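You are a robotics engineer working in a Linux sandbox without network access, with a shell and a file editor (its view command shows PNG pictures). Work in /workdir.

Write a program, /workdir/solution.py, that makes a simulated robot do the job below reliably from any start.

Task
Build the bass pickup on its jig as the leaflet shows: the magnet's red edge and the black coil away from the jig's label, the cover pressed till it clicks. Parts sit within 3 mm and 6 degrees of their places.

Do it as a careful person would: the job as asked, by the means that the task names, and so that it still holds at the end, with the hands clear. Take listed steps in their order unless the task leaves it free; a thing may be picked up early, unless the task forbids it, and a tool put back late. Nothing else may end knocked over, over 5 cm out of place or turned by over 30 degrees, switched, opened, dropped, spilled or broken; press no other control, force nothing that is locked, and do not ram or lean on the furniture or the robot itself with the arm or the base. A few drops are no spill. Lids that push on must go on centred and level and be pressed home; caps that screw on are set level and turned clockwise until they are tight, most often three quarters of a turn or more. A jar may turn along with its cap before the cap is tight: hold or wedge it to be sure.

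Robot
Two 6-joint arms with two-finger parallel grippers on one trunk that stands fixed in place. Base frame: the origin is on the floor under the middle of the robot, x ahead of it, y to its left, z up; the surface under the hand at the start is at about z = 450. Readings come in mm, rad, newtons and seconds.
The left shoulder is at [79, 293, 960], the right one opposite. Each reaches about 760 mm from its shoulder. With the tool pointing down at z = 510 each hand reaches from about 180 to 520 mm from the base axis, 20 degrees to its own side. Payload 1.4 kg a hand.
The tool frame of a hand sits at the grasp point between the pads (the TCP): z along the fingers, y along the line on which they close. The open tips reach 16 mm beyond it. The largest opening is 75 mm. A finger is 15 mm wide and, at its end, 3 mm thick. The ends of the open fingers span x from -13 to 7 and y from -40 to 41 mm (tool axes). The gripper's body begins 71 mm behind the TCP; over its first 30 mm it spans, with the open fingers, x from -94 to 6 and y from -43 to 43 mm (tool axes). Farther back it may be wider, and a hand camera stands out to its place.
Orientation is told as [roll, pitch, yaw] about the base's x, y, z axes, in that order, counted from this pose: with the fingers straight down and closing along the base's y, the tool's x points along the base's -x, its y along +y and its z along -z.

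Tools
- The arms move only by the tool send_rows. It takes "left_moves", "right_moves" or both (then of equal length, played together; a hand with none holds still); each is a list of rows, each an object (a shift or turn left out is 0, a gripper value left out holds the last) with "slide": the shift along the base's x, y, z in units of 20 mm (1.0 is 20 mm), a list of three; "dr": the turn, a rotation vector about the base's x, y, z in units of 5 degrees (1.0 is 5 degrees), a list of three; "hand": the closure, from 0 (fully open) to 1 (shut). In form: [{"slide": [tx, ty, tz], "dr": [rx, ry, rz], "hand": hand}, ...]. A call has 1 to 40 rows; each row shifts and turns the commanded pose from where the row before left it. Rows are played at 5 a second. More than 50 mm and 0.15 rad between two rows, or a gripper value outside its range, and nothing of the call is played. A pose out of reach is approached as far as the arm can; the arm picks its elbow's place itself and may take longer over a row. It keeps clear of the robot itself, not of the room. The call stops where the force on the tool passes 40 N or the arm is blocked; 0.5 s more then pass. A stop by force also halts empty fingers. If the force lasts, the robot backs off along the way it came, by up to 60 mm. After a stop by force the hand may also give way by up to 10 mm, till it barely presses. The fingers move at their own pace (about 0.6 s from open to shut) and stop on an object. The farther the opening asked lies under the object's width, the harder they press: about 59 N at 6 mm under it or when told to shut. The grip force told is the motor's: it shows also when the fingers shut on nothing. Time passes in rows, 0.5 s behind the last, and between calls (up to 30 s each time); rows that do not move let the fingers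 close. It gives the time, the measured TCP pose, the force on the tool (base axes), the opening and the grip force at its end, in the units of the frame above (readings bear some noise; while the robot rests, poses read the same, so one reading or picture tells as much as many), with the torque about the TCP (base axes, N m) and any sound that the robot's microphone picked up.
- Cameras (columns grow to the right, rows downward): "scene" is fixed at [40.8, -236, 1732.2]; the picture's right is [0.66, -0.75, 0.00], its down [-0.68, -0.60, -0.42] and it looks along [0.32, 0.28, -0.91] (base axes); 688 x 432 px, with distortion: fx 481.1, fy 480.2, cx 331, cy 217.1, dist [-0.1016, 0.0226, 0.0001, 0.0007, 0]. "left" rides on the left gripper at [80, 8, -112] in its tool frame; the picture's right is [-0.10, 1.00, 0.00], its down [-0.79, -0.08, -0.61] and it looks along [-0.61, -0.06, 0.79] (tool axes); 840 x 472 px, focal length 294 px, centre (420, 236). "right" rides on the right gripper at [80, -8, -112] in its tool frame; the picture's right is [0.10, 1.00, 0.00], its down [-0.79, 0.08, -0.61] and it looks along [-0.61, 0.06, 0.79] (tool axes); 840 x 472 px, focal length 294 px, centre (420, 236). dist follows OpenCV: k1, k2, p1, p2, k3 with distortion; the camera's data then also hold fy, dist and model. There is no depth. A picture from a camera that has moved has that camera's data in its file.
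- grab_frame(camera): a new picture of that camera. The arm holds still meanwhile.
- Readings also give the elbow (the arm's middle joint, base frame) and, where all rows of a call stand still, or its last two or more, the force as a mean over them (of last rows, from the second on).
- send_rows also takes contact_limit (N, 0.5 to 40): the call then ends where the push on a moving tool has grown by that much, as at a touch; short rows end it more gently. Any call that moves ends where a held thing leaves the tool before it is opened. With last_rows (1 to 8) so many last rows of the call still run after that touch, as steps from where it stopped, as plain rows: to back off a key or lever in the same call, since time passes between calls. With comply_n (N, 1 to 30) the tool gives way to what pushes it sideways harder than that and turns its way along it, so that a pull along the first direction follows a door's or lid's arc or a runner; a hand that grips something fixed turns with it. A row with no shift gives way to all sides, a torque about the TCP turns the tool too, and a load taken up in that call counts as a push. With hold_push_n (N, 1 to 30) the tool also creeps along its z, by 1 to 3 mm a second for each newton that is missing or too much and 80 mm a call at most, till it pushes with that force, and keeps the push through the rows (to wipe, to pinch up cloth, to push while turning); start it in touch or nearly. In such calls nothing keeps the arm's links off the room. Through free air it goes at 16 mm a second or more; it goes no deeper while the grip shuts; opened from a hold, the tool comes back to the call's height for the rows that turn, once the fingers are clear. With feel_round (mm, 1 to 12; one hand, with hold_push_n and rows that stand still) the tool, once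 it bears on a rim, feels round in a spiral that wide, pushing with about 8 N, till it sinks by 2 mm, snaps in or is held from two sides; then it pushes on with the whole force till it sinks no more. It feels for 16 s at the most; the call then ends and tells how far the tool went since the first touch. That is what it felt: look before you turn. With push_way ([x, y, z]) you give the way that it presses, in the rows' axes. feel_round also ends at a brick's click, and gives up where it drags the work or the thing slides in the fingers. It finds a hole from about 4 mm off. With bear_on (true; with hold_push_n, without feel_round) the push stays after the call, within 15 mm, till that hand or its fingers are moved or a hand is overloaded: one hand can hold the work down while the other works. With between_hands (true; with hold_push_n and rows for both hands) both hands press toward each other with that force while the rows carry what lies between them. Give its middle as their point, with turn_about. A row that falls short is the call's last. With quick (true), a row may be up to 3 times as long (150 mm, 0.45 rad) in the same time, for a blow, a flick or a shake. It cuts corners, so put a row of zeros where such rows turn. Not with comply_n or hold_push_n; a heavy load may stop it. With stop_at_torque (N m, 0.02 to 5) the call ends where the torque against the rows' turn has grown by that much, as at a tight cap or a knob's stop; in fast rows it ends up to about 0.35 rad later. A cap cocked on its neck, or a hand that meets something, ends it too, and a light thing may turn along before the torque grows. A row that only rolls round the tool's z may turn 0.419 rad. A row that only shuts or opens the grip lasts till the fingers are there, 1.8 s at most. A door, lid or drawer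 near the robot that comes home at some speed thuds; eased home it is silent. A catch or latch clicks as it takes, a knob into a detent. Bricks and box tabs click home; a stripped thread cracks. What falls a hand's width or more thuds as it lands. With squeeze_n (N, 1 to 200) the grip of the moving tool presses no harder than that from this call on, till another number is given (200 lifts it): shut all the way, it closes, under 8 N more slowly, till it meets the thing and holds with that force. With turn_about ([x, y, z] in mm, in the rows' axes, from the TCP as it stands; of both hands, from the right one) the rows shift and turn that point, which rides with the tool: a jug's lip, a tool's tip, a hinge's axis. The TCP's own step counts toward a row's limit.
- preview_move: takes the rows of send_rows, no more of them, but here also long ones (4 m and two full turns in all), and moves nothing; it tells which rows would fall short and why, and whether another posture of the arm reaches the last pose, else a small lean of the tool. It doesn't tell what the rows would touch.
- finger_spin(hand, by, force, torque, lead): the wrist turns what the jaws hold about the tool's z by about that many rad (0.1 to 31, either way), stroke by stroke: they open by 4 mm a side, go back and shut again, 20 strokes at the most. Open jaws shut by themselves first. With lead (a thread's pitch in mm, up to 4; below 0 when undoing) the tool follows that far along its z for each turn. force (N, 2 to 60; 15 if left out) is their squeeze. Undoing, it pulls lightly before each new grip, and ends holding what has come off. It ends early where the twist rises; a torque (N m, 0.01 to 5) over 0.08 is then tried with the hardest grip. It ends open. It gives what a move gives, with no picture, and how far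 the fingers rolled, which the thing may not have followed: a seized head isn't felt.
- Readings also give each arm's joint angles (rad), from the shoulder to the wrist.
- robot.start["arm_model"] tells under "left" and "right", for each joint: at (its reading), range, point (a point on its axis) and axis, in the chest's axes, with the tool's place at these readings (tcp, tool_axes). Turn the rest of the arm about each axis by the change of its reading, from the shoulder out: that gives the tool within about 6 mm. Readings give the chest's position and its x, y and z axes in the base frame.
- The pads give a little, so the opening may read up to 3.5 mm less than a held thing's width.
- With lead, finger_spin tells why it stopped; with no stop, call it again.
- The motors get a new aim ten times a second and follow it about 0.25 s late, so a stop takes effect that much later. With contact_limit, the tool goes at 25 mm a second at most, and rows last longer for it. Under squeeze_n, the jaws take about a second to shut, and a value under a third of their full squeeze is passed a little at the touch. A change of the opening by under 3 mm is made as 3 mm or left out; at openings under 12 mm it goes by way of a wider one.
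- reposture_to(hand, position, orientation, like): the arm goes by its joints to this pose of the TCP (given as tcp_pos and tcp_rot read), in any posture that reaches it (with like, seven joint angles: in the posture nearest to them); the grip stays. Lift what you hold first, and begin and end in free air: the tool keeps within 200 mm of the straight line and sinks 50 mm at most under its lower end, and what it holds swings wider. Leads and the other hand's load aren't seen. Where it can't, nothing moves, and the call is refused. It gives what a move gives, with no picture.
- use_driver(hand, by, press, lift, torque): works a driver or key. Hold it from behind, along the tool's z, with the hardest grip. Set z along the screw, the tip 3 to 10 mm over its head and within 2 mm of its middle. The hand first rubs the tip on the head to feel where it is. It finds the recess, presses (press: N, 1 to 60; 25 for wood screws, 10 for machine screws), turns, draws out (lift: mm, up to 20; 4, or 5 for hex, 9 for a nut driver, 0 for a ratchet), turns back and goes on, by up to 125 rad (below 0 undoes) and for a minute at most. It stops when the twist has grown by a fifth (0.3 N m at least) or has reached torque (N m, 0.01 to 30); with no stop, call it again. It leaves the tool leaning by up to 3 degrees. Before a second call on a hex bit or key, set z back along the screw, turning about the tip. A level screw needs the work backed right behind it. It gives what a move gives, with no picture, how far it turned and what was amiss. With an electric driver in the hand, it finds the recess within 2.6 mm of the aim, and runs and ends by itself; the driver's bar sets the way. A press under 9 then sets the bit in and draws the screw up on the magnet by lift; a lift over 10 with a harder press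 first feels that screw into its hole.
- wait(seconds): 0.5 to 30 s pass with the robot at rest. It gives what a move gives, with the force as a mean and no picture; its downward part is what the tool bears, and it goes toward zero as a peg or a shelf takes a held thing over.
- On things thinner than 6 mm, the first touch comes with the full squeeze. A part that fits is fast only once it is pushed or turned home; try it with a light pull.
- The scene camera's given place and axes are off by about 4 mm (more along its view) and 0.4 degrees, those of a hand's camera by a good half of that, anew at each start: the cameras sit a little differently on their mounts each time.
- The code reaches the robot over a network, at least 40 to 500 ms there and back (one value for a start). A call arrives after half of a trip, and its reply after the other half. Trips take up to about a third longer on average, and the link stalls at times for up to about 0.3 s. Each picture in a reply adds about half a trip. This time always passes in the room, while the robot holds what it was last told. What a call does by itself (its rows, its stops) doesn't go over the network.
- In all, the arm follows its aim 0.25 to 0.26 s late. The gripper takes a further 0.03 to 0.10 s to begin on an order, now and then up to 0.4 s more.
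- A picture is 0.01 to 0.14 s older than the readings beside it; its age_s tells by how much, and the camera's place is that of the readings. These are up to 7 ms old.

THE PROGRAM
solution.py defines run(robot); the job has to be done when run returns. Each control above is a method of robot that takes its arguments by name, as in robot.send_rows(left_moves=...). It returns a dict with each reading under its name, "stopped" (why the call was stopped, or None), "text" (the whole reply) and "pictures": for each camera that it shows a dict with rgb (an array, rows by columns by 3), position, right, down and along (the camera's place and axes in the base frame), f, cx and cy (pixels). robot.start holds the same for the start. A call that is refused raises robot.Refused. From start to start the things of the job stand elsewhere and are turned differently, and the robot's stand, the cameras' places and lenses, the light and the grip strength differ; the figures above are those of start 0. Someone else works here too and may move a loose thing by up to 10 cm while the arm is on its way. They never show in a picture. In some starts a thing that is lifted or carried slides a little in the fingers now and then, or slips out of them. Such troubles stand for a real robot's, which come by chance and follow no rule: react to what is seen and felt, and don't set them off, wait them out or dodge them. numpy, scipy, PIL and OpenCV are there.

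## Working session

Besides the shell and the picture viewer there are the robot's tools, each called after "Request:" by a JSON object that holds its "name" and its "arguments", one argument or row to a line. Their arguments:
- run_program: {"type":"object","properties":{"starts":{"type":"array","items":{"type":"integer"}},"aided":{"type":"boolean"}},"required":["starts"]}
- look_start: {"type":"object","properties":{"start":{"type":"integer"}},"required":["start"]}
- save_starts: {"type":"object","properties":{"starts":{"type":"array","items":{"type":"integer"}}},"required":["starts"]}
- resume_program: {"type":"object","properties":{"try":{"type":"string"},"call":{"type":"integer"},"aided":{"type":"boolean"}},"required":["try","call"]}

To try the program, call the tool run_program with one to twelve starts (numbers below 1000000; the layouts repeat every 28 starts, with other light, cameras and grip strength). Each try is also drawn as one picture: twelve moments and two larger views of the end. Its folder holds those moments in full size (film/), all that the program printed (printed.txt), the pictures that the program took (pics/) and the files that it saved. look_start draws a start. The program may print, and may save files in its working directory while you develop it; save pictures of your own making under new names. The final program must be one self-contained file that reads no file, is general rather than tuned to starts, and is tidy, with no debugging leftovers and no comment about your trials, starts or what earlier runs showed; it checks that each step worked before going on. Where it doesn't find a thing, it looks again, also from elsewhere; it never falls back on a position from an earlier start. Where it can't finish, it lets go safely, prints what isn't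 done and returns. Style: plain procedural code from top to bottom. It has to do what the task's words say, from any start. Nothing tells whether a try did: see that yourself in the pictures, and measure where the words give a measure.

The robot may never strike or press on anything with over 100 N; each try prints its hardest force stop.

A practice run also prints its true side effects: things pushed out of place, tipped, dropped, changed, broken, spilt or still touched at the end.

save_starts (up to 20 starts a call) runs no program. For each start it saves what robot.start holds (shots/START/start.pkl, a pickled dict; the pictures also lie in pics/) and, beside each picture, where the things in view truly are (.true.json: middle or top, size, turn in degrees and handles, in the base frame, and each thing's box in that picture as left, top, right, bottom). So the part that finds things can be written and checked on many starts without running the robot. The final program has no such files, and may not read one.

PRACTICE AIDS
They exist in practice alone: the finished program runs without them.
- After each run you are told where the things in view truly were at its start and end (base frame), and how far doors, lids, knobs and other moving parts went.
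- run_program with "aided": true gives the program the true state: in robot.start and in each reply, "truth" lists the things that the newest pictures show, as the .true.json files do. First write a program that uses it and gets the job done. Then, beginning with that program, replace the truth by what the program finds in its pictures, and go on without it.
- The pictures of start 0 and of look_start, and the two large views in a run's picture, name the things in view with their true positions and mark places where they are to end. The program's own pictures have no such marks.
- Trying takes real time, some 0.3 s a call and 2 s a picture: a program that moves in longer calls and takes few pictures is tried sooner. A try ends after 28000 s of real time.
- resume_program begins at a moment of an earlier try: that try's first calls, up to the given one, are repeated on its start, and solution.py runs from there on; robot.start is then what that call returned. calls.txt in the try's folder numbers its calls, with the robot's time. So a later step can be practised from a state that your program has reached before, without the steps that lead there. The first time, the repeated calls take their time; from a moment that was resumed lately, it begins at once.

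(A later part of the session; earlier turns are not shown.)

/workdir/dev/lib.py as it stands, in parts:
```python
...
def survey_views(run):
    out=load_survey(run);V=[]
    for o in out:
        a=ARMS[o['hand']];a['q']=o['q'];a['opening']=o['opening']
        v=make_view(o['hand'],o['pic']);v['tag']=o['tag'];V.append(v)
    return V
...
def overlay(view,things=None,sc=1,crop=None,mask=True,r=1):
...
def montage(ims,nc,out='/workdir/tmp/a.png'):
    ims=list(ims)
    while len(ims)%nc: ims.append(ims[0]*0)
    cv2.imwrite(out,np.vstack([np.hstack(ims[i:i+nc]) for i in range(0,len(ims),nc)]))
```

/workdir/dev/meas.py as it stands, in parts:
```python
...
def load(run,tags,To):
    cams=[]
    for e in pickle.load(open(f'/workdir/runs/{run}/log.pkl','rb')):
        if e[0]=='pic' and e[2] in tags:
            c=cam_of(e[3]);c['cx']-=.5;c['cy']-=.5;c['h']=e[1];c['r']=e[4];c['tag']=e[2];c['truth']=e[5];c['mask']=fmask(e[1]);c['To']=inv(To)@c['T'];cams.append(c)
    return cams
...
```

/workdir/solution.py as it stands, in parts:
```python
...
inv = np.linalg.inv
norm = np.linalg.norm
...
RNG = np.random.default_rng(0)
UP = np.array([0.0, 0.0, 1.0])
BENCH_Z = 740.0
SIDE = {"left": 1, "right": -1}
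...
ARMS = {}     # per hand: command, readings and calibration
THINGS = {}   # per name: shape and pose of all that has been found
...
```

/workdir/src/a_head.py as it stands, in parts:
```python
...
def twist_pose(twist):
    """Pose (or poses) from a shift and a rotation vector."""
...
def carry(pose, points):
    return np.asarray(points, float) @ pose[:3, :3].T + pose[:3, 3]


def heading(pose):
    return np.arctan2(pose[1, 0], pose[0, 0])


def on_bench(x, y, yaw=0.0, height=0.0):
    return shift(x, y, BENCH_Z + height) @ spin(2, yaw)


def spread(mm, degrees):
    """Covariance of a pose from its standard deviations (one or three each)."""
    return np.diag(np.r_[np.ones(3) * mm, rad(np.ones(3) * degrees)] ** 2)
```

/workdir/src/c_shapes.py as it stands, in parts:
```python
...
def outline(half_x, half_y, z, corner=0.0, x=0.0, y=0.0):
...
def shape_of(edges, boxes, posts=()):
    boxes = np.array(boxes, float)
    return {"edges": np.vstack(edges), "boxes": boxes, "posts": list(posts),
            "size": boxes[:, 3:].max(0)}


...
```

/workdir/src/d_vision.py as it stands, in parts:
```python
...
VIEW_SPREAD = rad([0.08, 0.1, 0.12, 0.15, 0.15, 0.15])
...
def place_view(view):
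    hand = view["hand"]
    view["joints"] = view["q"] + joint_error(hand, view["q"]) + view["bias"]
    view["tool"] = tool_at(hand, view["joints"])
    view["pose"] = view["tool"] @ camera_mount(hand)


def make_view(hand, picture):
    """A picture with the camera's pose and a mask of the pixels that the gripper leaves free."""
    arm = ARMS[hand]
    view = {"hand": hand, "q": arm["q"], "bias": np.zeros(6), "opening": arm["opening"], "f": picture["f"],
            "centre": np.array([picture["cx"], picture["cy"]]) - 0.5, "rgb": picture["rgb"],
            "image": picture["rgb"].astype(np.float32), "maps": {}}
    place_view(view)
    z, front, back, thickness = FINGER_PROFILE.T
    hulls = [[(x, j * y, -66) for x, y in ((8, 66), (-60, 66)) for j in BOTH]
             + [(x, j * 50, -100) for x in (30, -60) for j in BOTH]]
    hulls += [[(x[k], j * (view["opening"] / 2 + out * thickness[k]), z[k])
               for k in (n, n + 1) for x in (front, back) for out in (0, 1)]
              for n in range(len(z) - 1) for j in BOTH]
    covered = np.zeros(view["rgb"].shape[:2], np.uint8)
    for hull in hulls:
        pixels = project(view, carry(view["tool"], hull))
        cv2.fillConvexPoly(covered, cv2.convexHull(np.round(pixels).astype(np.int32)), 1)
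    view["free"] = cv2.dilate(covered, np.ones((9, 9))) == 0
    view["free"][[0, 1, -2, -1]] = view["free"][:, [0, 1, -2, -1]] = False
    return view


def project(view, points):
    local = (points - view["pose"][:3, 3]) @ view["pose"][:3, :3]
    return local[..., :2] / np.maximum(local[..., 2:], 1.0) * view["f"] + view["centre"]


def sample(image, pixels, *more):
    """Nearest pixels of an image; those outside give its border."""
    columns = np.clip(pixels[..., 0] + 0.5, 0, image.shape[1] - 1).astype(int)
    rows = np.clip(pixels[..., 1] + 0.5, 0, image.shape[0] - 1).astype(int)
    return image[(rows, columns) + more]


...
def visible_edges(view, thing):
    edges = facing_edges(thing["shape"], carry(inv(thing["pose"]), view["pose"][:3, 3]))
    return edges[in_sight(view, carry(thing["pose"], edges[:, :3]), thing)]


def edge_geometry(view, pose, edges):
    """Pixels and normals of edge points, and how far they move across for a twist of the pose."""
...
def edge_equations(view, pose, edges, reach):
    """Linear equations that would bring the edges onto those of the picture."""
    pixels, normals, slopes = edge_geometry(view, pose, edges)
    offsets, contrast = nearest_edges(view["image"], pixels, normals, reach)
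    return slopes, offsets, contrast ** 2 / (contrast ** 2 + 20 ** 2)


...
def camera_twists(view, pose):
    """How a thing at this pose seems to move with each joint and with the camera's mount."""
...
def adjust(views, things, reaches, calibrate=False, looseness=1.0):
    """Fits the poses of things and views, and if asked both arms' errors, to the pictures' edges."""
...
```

View /workdir/tmp/a.png

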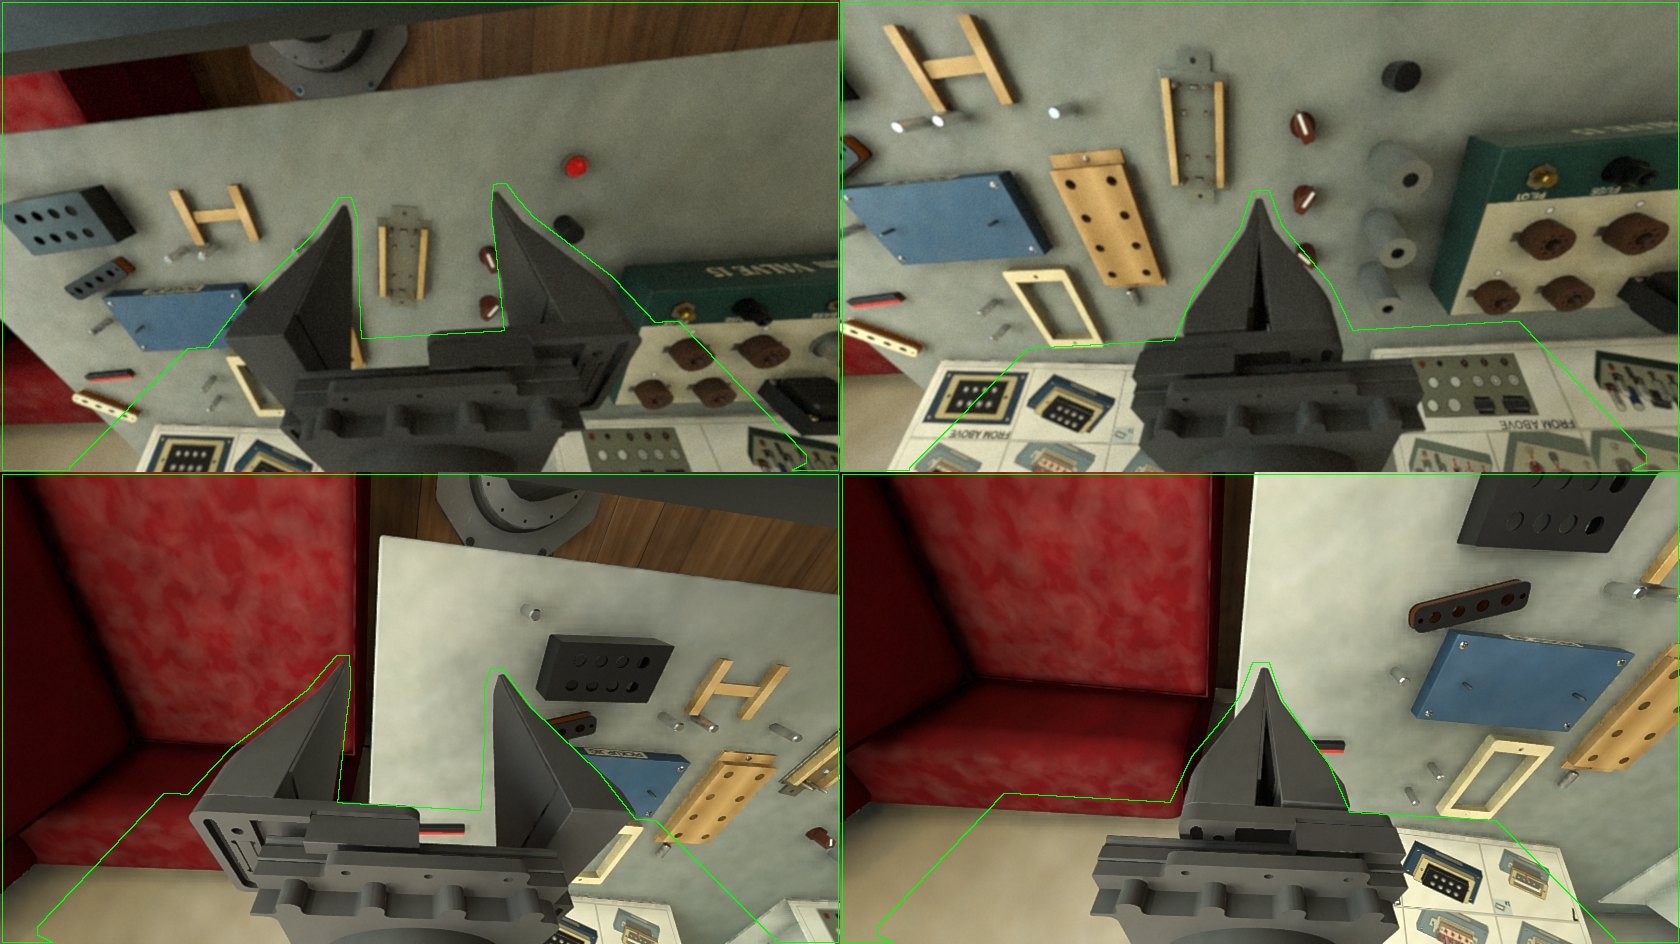

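```bash
cd /workdir && python - <<'E'
s=open('src/d_vision.py').read()
s=s.replace("""    hulls = [[(x, j * y, -66) for x, y in ((8, 66), (-60, 66)) for j in BOTH]
             + [(x, j * 50, -100) for x in (30, -60) for j in BOTH]]
""","""    hulls = [[(x, j * y, depth) for x, y, depth in ((8, 26, -66), (7, 43, -71), (-40, 45, -90), (30, 22, -110))
              for j in BOTH]]
""")
open('src/d_vision.py','w').write(s)
E
cat > src/e_find.py <<'E'
# ---------------------------------------------------------------- finding things

CELL = 2.0
GRID = np.stack(np.meshgrid(np.arange(150, 730, CELL), np.arange(-340, 430, CELL), [BENCH_Z],
                            indexing="ij"), -1)[:, :, 0]
ON_BENCH = spread([10, 10, 0.2], [0.1, 0.1, 10])


def add_thing(name, kind, pose, uncertainty=ON_BENCH):
    THINGS[name] = {"name": name, "kind": kind, "shape": SHAPES[kind], "pose": pose, "prior": pose,
                    "spread": uncertainty}
    return THINGS[name]


def tones(view):
    """The picture's colours as logarithms, counted from the colour of the bench."""
    if "tones" not in view:
        pixels = project(view, GRID[40:220:4, 60:320:4].reshape(-1, 3))
        logs = np.log(cv2.GaussianBlur(view["image"], (0, 0), 0.7) + 10)
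        seen = sample(logs, pixels)[sample(view["free"], pixels)]
        view["tones"] = logs - np.median(seen if len(seen) else logs.reshape(-1, 3), axis=0)
    return view["tones"]


def blueness(view):
    return np.clip((tones(view)[..., 2] - tones(view)[..., 0] - 0.3) / 0.25, 0, 1)


def find_jig(views):
    """Finds the blue jig and calibrates both arms on its outline."""
    votes, looks = 0, 1
    for view in views:
        pixels = project(view, GRID + 15 * UP)
        votes = votes + sample(blueness(view) * view["free"], pixels)
        looks = looks + sample(view["free"], pixels)
    count, labels, stats, _ = cv2.connectedComponentsWithStats((votes / looks > 0.4).astype(np.uint8))
    if count < 2 or stats[1:, 4].max() * CELL ** 2 < 7000:
        return False
    spots = GRID[labels == 1 + stats[1:, 4].argmax()][:, :2]
    long_way = np.linalg.eigh(np.cov(spots.T))[1][:, 1]
    pose = on_bench(*spots.mean(0), np.arctan2(long_way[1], long_way[0]))
    jig = add_thing("jig", "jig", pose, spread([30, 30, 0.1], [0.05, 0.05, 10]))
    jig["shape"] = shape_of([outline(85, 45, 13)], [box(1, 1, 0, 1)])
    images = [view["image"] for view in views]
    for view in views:
        view["image"] = 100 * cv2.GaussianBlur(blueness(view), (0, 0), 1.5)
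    adjust(views, [jig], (50, 50, 35, 25, 15, 10), calibrate=True)
    for view, image in zip(views, images):
        view["image"] = image
    jig["shape"] = SHAPES["jig"]
    adjust(views, [jig], (7, 5, 4, 3, 2, 2), calibrate=True)
    return True
E
cat > tmp/t.py <<'E'
import sys;sys.path.insert(0,'dev')
from lib import *
ims=[]
for run in ['010_start0','011_start1','011_start16','011_start21','011_start12']:
    V=survey_views(run);t=time.time();find_jig(V);j=THINGS['jig']
    print(run,round(time.time()-t,1),j['pose'][:3,3],np.degrees(heading(j['pose'])))
    for h in SIDE: e=ARMS[h]['errors'];print('  ',np.degrees(e[:12]),e[12:15],np.degrees(e[15:]))
    R=[]
    for v in V:
        e=visible_edges(v,j)
        if len(e)>30: s,o,w=edge_equations(v,j['pose'],e,3);R.append(np.median(abs(o[w>.3])) if (w>.3).any() else 9)
    print('  ',np.array(R),np.degrees(np.std([v['bias'] for v in V],0)))
    ims+=[overlay(V[k],crop=(*project(V[k],j['pose'][:3,3]),300,220),sc=1.6,mask=False) for k in(3,11,17,25)]
montage(ims,4)
E
python tmp/t.py
```

```text
010_start0 3.1 [418.73 -21.83 740.  ] 92.33522050480624
   [ 2.45  0.09 -0.36  3.58  0.06  1.84  0.    0.02  0.12  0.61  0.49 -0.01] [-0.21  0.26  3.08] [-0.2  -0.19 -0.08]
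   [ 2.32 -0.79 -0.34 -1.5  -0.01 -3.37  0.    0.05  0.12  0.67  0.83 -0.  ] [-0.04 -2.05 -4.44] [-0.01 -0.09 -0.16]
   [0.3  0.26 0.18 0.19 0.45 0.21 0.48 0.25 0.24 0.16 0.23 0.47 0.24 0.17 0.16 0.35 0.25 0.23 0.41 0.21 0.25 0.23 0.26 0.2  0.29 0.14 0.17 0.18] [0.02 0.03 0.03 0.04 0.05 0.03]
011_start1 1.7 [417.51 -34.17 740.  ] 90.46754041394689
   [ 0.72 -0.61 -0.42  1.73 -0.95  0.96  0.    0.04  0.15  0.99  1.43 -0.  ] [ 0.83 -2.8  -4.13] [-0.04  0.02  0.  ]
   [ 0.07 -0.77 -0.12 -0.45 -0.41 -1.76  0.    0.03  0.29  0.65  0.39 -0.  ] [-2.8   0.17 -1.47] [0.2  0.11 0.14]
   [0.36 0.35 0.27 0.28 0.31 0.4  0.23 0.22 0.28 0.22 0.24 0.36 0.28 0.23 0.32 0.19 0.25 0.29 0.36 0.17 0.17 0.3  0.39 0.21 0.25 0.17 0.26 0.16] [0.03 0.03 0.05 0.05 0.06 0.05]
011_start16 1.7 [425.04 -20.56 740.  ] 92.72722005025061
   [ 2.21  0.29 -0.35  3.02  1.81 -0.69  0.    0.02  0.05  0.55  0.23 -0.01] [ 0.09 -2.03  0.1 ] [ 0.19 -0.01 -0.03]
   [ 2.99 -0.96 -0.51 -3.17  1.16 -2.6   0.    0.07  0.07  0.05  0.49 -0.  ] [-0.06 -4.11 -3.65] [ 0.    0.01 -0.06]
   [0.27 0.23 0.19 0.23 0.16 0.22 0.15 0.1  0.18 0.25 0.24 0.41 0.16 0.21 0.29 0.22 0.27 0.43 0.48 0.33 0.79 0.42 0.31 0.28 0.3  0.18 0.32 0.18] [0.02 0.03 0.04 0.05 0.06 0.04]
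011_start21 1.7 [465.65 -37.27 740.  ] 89.81638274678987
   [-0.14 -0.12 -0.13  1.39  0.71 -2.27  0.    0.02  0.11  0.75  0.93 -0.  ] [ 1.95 -0.89 -2.14] [ 0.17 -0.05 -0.19]
   [-0.94 -0.2  -0.01  1.26 -1.48 -0.75  0.    0.01  0.15  0.59  0.77  0.  ] [-2.6   0.25  0.08] [-0.13  0.2   0.24]
   [0.35 0.25 0.32 0.25 0.4  0.28 0.09 0.16 0.28 0.3  0.27 0.39 0.26 0.22 0.24 0.25 0.29 0.31 0.29 0.23 0.31 0.26 0.35 0.22 0.16 0.25 0.4  0.24] [0.03 0.03 0.03 0.05 0.05 0.04]
011_start12 1.7 [474.58  48.66 740.  ] 87.93122748030468
   [-2.77 -0.43  0.12 -2.49  2.1  -2.6   0.    0.04 -0.    0.34  0.19  0.  ] [ 0.54 -2.15  1.31] [ 0.14  0.06 -0.05]
   [-0.84 -1.38  0.34  1.11  1.46  0.98  0.    0.04  0.27  0.78  0.04  0.  ] [-2.01 -0.91  2.14] [-0.08  0.02  0.12]
   [0.12 0.17 0.18 0.29 0.13 0.25 0.32 0.22 0.18 0.24 0.19 0.23 0.23 0.47 0.38 0.23 0.51 0.52 0.22 0.63 0.47 0.48 0.2  0.23 0.7  0.38 0.28] [0.04 0.02 0.04 0.04 0.08 0.04]
```

View /workdir/tmp/a.png

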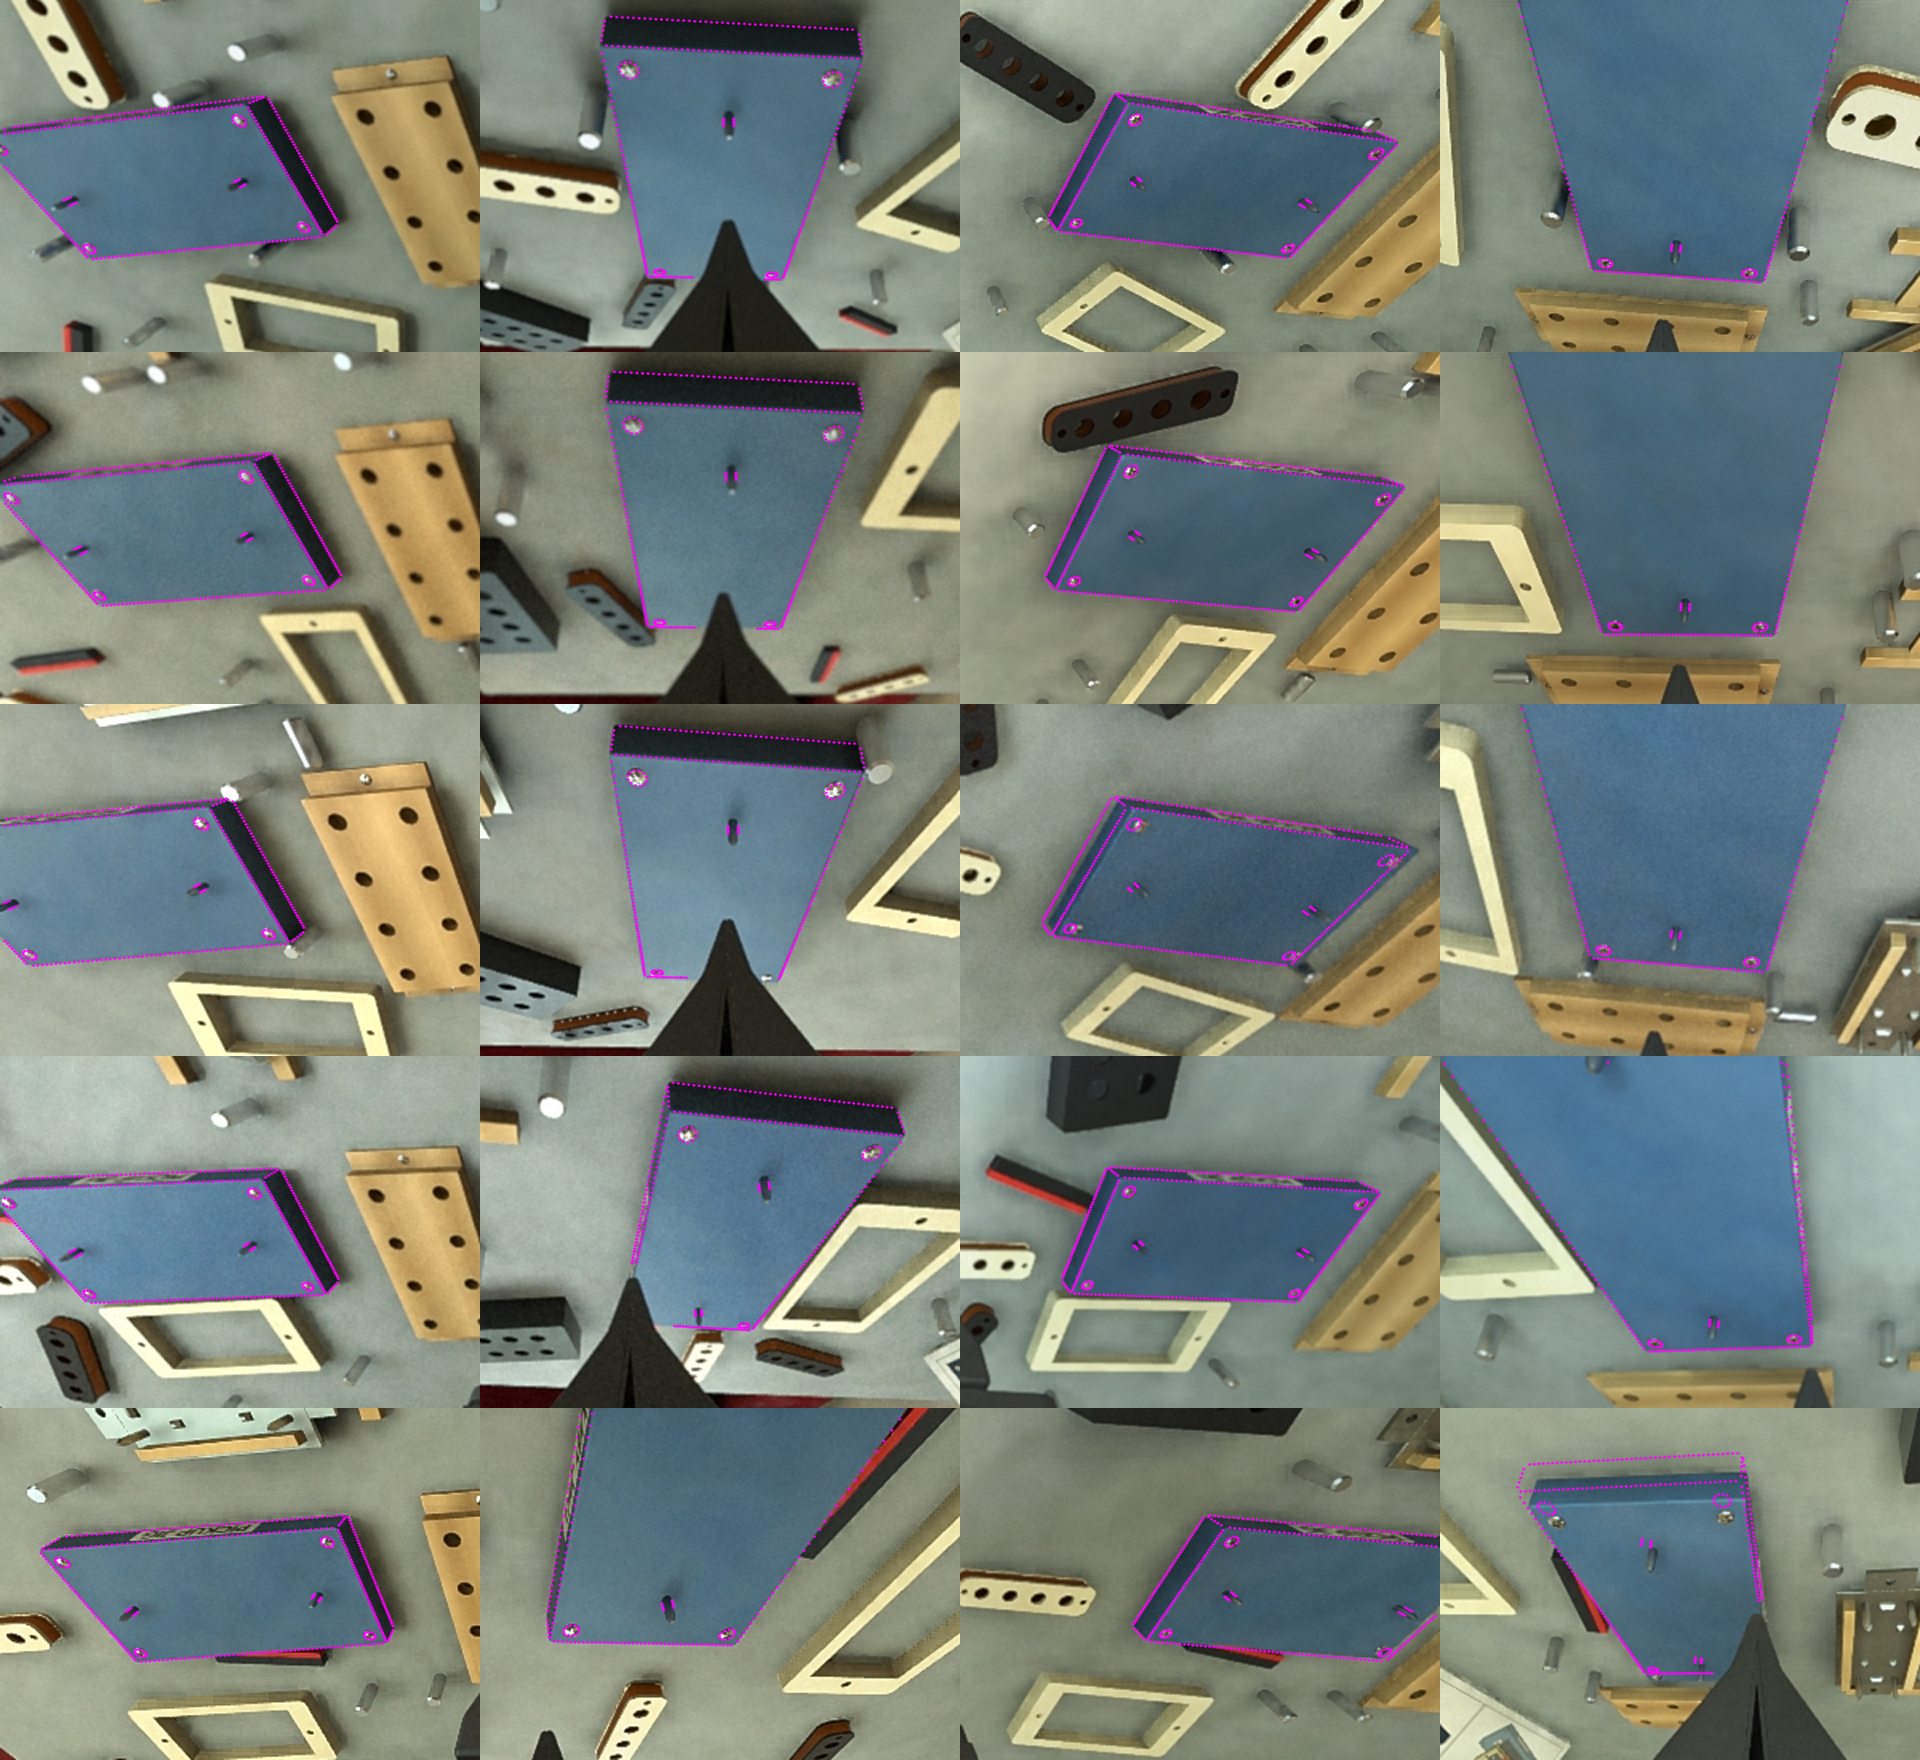

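```bash
cd /workdir && cat >> src/d_vision.py <<'E'


def edge_map(view, blur):
    """How near each pixel lies to an edge of each of eight directions, from 0 to 255."""
    maps = view["maps"]
    if 0 not in maps:
        logs = cv2.GaussianBlur(np.log(view["image"] + 25), (0, 0), 0.8)
        across, down = cv2.Sobel(logs, -1, 1, 0, scale=0.125), cv2.Sobel(logs, -1, 0, 1, scale=0.125)
        a, b = (across ** 2 - down ** 2).sum(2), 2 * (across * down).sum(2)
        power, angle = np.hypot(a, b), np.arctan2(b, a) / 2
        rows, columns = np.indices(power.shape, np.float32)
        ridge = view["free"].copy()
        for s in BOTH:
            ridge &= power >= cv2.remap(power, columns + s * np.cos(angle), rows + s * np.sin(angle),
                                        cv2.INTER_LINEAR)
        strength = power[ridge] / (power[ridge] + 0.022 ** 2)
        apart = abs((angle[ridge, None] / np.pi * 8 - np.arange(8) + 4) % 8 - 4)
        maps[0] = np.zeros(power.shape + (8,), np.uint8)
        maps[0][ridge] = 255 * strength[:, None] * np.clip(1.6 - 1.25 * apart, 0, 1)
    if blur not in maps:
        smooth = cv2.GaussianBlur(maps[0].astype(np.float32), (0, 0), blur) * (2.5 * blur)
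        maps[blur] = np.minimum(smooth, 255).astype(np.uint8)
    return maps[blur]


def edge_support(view, poses, edges, blur):
    """For each of many poses, the picture's support for each edge point, from 0 to 1."""
    relative = inv(view["pose"]) @ poses
    turns = relative[:, :3, :3].transpose(0, 2, 1)
    points, ways = edges[:, :3] @ turns + relative[:, None, :3, 3], edges[:, 3:] @ turns
    rays = points[..., :2] / points[..., 2:]
    along = ways[..., :2] - rays * ways[..., 2:]
    bins = np.round(np.arctan2(along[..., 0], -along[..., 1]) / np.pi * 8).astype(int) % 8
    return sample(edge_map(view, blur), rays * view["f"] + view["centre"], bins) / 255


def search(views, thing, covariance, blurs=(5, 2.5, 1.2), count=2500):
    """Random search for the thing's pose. Gives the best twist and the share of edges it explains."""
    seen = [(view, visible_edges(view, thing)) for view in views]
    seen = [(view, edges[::1 + len(edges) * len(seen) // 300]) for view, edges in seen if len(edges) > 12]
    if not seen:
        return np.zeros(6), 0.0
    slopes = np.vstack([edge_geometry(view, thing["pose"], edges)[2] for view, edges in seen])
    stiffness = inv(covariance)
    twists = RNG.normal(size=(count, 6)) @ np.linalg.cholesky(covariance).T
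    twists[0] = 0
    for blur in np.repeat(blurs, 3):
        poses = thing["pose"] @ twist_pose(twists)
        scores = np.hstack([edge_support(view, poses, edges, blur) for view, edges in seen]).mean(1)
        order = np.argsort(0.003 * (twists @ stiffness * twists).sum(1) - scores)[:40]
        best = twists[order]
        scatter = np.linalg.cholesky(inv(slopes.T @ slopes / len(slopes) * 4 / blur ** 2 + 6 * stiffness))
        twists = np.vstack([best, np.repeat(best, 15, 0) + RNG.normal(size=(600, 6)) @ scatter.T])
    return best[0], scores[order[0]]


def align_view(view, thing, looseness):
    """Corrects the view's pose by a search for a thing whose place is known."""
    joints = camera_twists(view, thing["pose"])[0]
    twist, score = search([view], thing, (joints * (VIEW_SPREAD * looseness) ** 2) @ joints.T)
    if score > 0.35:
        view["bias"] = view["bias"] + np.linalg.solve(joints, twist)
        place_view(view)
E
python - <<'E'
s=open('src/e_find.py').read()
s=s.replace("""    adjust(views, [jig], (7, 5, 4, 3, 2, 2), calibrate=True)
""","""    for looseness in (8, 3):
        for view in views:
            align_view(view, jig, looseness)
        adjust(views, [jig], (3, 2.5, 2), calibrate=True, looseness=looseness / 2)
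""")
open('src/e_find.py','w').write(s)
E
cat > tmp/t.py <<'E'
import sys;sys.path.insert(0,'dev')
from lib import *
ims=[]
for run in ['010_start0','011_start1','011_start16','011_start21','011_start12']:
    V=survey_views(run);t=time.time();find_jig(V);j=THINGS['jig']
    print(run,round(time.time()-t,1),j['pose'][:3,3],np.degrees(heading(j['pose'])))
    for h in SIDE: e=ARMS[h]['errors'];print('  ',np.degrees(e[:12]),e[12:15],np.degrees(e[15:]))
    R=[]
    for v in V:
        e=visible_edges(v,j)
        if len(e)>30: s,o,w=edge_equations(v,j['pose'],e,3);R.append(np.median(abs(o[w>.3])) if (w>.3).any() else 9)
    print('  ',np.array(R),np.degrees(np.std([v['bias'] for v in V],0)))
    G=np.stack(np.meshgrid(np.arange(700,180,-1.),np.arange(350,-300,-1.),[740.],indexing='ij'),-1)[:,:,0]
    if run[-2:] in('t1','16'):
      for z in(0,11,25):
        A=0;W=1e-9
        for v in V:
            p=project(v,G+z*UP).astype(np.float32);w=sample(v['free'],p)*(200/norm(G-v['pose'][:3,3],axis=2))**4
            A=A+w[...,None]*cv2.remap(tones(v),p[...,0],p[...,1],1);W=W+w
        ims.append(np.clip(np.exp(A/W[...,None])*135-10,0,255).astype(np.uint8)[...,::-1])
    pickle.dump((dict(THINGS),{h:ARMS[h]['errors'] for h in SIDE},[v['bias'] for v in V]),open(f'tmp/cal_{run}.pkl','wb'))
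montage(ims,3)
E
python tmp/t.py
```

```text
010_start0 19.1 [419.32 -22.58 740.  ] 92.25037077302974
   [ 2.34  0.27 -0.4   3.5   0.13  1.86  0.    0.01  0.1   0.49  0.46 -0.  ] [-0.19  0.59  2.82] [-0.15 -0.19 -0.08]
   [ 2.26 -1.05 -0.15 -1.52  0.08 -3.36  0.    0.07  0.09  0.58  0.65 -0.  ] [-0.11 -2.01 -4.16] [ 0.02 -0.07 -0.14]
   [0.28 0.26 0.18 0.19 0.51 0.46 0.4  0.22 0.22 0.2  0.24 0.42 0.19 0.13 0.18 0.27 0.25 0.23 0.34 0.18 0.26 0.21 0.21 0.19 0.23 0.14 0.16 0.17] [0.03 0.04 0.04 0.06 0.08 0.05]
011_start1 14.8 [418.44 -34.22 740.  ] 90.46680880514519
   [ 0.75 -0.56 -0.32  1.6  -0.9   0.98  0.    0.04  0.13  0.88  1.13 -0.  ] [ 0.68 -2.59 -4.04] [-0.02  0.01 -0.  ]
   [ 0.13 -0.77 -0.05 -0.47 -0.28 -1.72  0.    0.05  0.23  0.47  0.34 -0.  ] [-2.9   0.39 -1.64] [0.17 0.11 0.15]
   [0.33 0.34 0.26 0.27 0.26 0.34 0.21 0.23 0.27 0.19 0.22 0.35 0.26 0.2  0.27 0.16 0.23 0.27 0.32 0.16 0.18 0.27 0.34 0.2  0.16 0.15 0.19 0.13] [0.03 0.05 0.06 0.06 0.09 0.06]
011_start16 14.1 [428.09 -17.04 740.  ] 93.01470063211006
   [ 2.61  0.37 -0.51  2.98  2.01 -0.61  0.    0.01  0.08  0.57  0.48 -0.01] [ 0.7  -2.06  0.44] [ 0.21 -0.09 -0.11]
   [ 3.23 -0.58 -1.08 -3.14  1.46 -2.66  0.    0.08  0.02 -0.27  0.14 -0.  ] [ 0.2  -3.88 -2.87] [0.14 0.15 0.04]
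   [0.24 0.2  0.18 0.23 0.19 0.18 0.15 0.1  0.18 0.24 0.28 0.43 0.13 0.13 0.26 0.23 0.27 0.22 0.34 0.28 0.25 0.33 0.2  0.36 0.38 0.15 0.18 0.18] [0.03 0.05 0.08 0.11 0.08 0.06]
011_start21 15.4 [466.02 -37.34 740.  ] 89.7739744392517
   [-0.12 -0.11 -0.12  1.38  0.72 -2.21  0.    0.01  0.1   0.73  0.78 -0.  ] [ 1.83 -0.83 -1.92] [ 0.19 -0.03 -0.16]
   [-0.87 -0.61  0.18  1.03 -1.38 -0.64  0.    0.05  0.16  0.17  0.54  0.  ] [-2.39  0.52 -0.12] [-0.11  0.18  0.21]
   [0.34 0.25 0.32 0.23 0.32 0.26 0.09 0.16 0.26 0.29 0.27 0.36 0.27 0.2  0.18 0.19 0.28 0.3  0.29 0.19 0.32 0.25 0.34 0.2  0.15 0.22 0.38 0.23] [0.04 0.04 0.05 0.06 0.07 0.05]
011_start12 14.9 [476.93  52.42 740.  ] 88.47207729503423
   [-2.22 -0.42  0.18 -2.57  2.07 -2.57  0.    0.04 -0.    0.29  0.19  0.  ] [ 0.49 -1.84  1.09] [ 0.14  0.07 -0.04]
   [-1.16 -0.8   0.32  0.56  1.71  0.25  0.    0.04  0.17  0.69  0.9   0.  ] [ 0.33 -0.21  0.24] [0.17 0.14 0.11]
   [0.11 0.17 0.19 0.27 0.14 0.24 0.3  0.16 0.17 0.19 0.15 0.23 0.23 0.33 0.22 0.23 0.33 0.22 0.2  0.21 0.24 0.29 0.13 0.29 0.26 0.19 0.19] [0.04 0.05 0.06 0.07 0.09 0.06]
```

View /workdir/tmp/a.png

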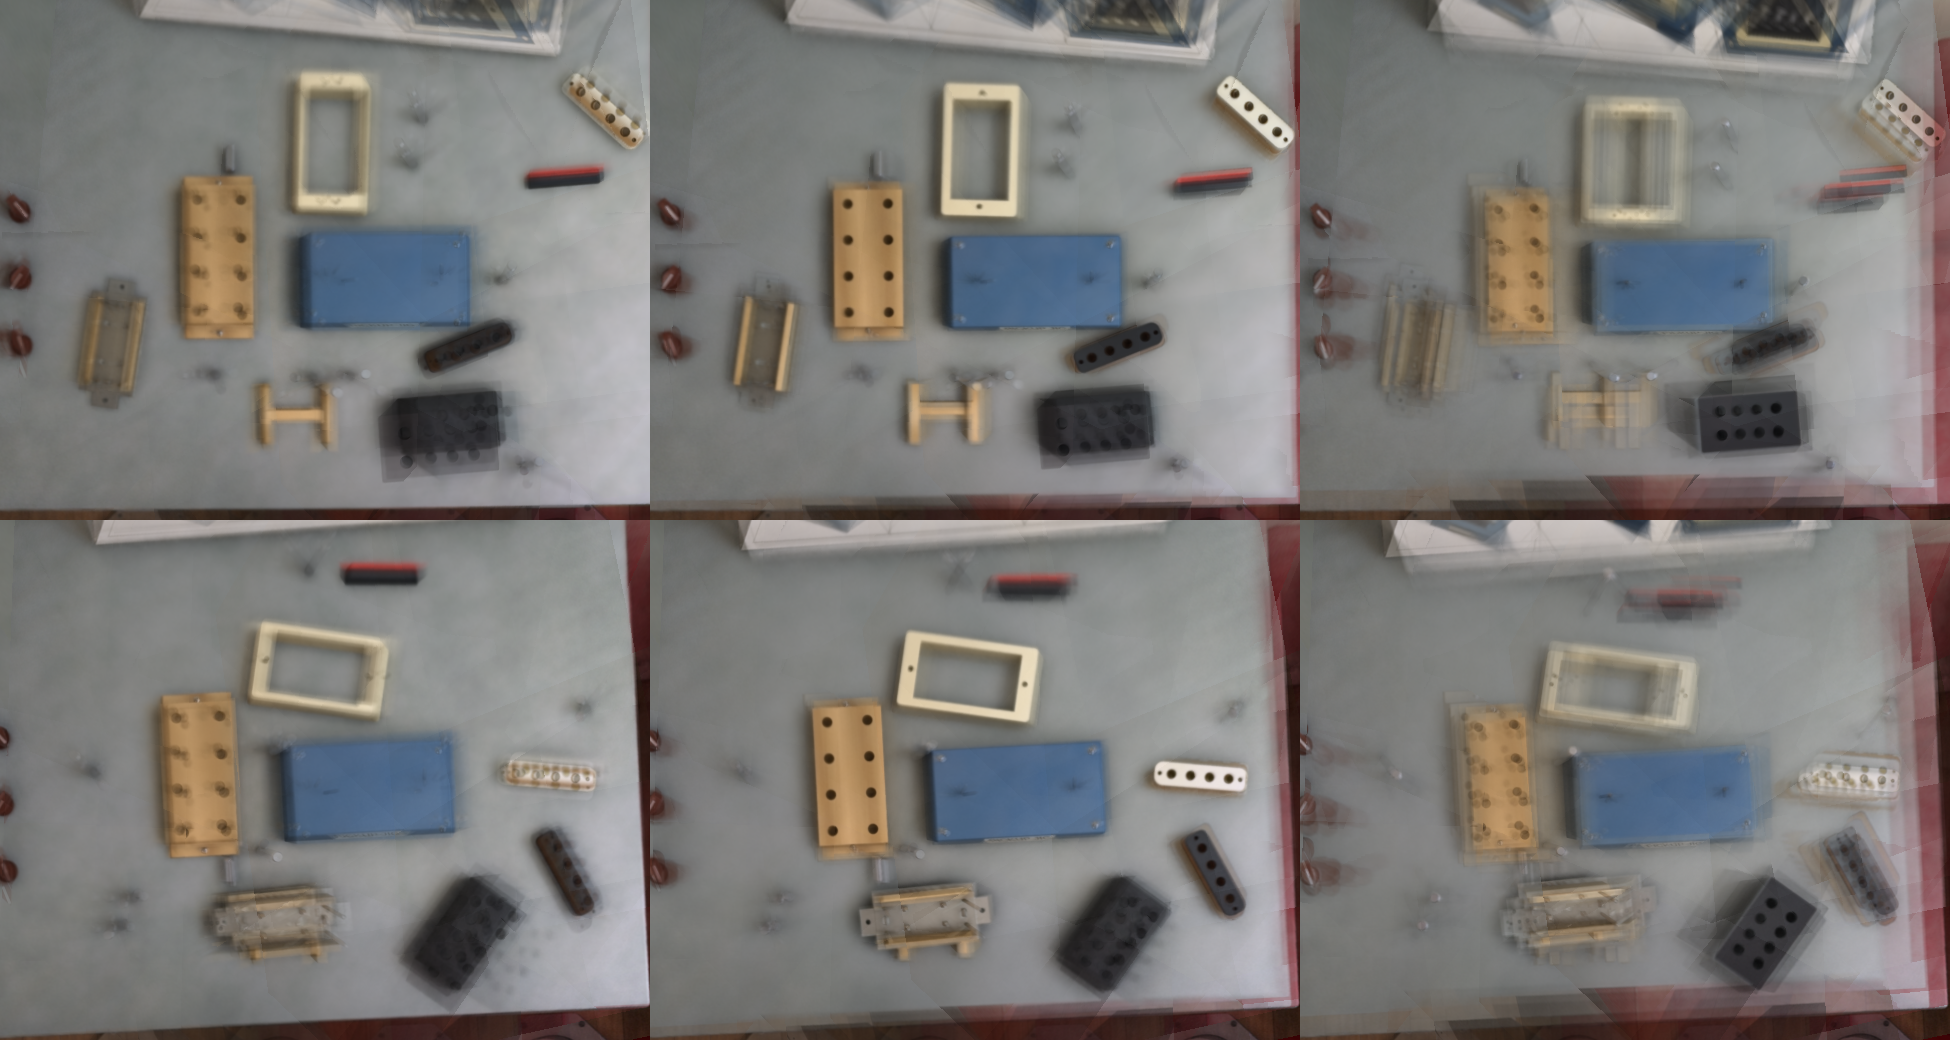

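```bash
cd /workdir && cat >> dev/lib.py <<'E'
def calibrated(run,tag='cal'):
    V=survey_views(run);T,E,B=pickle.load(open(f'/workdir/tmp/{tag}_{run}.pkl','rb'))
    for n,t in T.items(): t['shape']=SHAPES[t['kind']];THINGS[n]=t
    for h in SIDE: ARMS[h]['errors']=E[h]
    for v,b in zip(V,B): v['bias']=b;place_view(v)
    return V
def save_cal(run,V,tag='cal'): pickle.dump((dict(THINGS),{h:ARMS[h]['errors'] for h in SIDE},[v['bias'] for v in V]),open(f'/workdir/tmp/{tag}_{run}.pkl','wb'))
def ortho_img(V,pose,hx,hy,z,res=.33,grid=10):
    G=np.stack(np.meshgrid(np.arange(-hx,hx,res),np.arange(hy,-hy,-res),[z],indexing='xy'),-1)[:,:,0];G=carry(pose,G)
    A=0;W=1e-9
    for v in V:
        p=project(v,G).astype(np.float32);w=sample(v['free'],p)*(200/norm(G-v['pose'][:3,3],axis=2))**6
        A=A+w[...,None]*cv2.remap(tones(v),p[...,0],p[...,1],1);W=W+w
    im=np.clip(np.exp(A/W[...,None])*135-10,0,255).astype(np.uint8)[...,::-1].copy()
    for x in np.arange(-200,201,grid):
        for y in np.arange(-200,201,grid): cv2.circle(im,(int((x+hx)/res),int((hy-y)/res)),1 if x or y else 3,(255,0,255),-1)
    return im
E
cat > tmp/t.py <<'E'
import sys;sys.path.insert(0,'dev')
from lib import *
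V=calibrated('011_start1')
ims=[ortho_img(V,on_bench(443,133),95,50,z) for z in(4,12,15)]+[ortho_img(V,on_bench(287,57,np.pi/2),95,50,z) for z in(0,4,8)]
V=calibrated('011_start21')
ims+=[ortho_img(V,on_bench(330,60,np.pi/2),95,50,z) for z in(0,4,8)]
montage(ims,3)
E
python tmp/t.py
```

```text
(no output)
```

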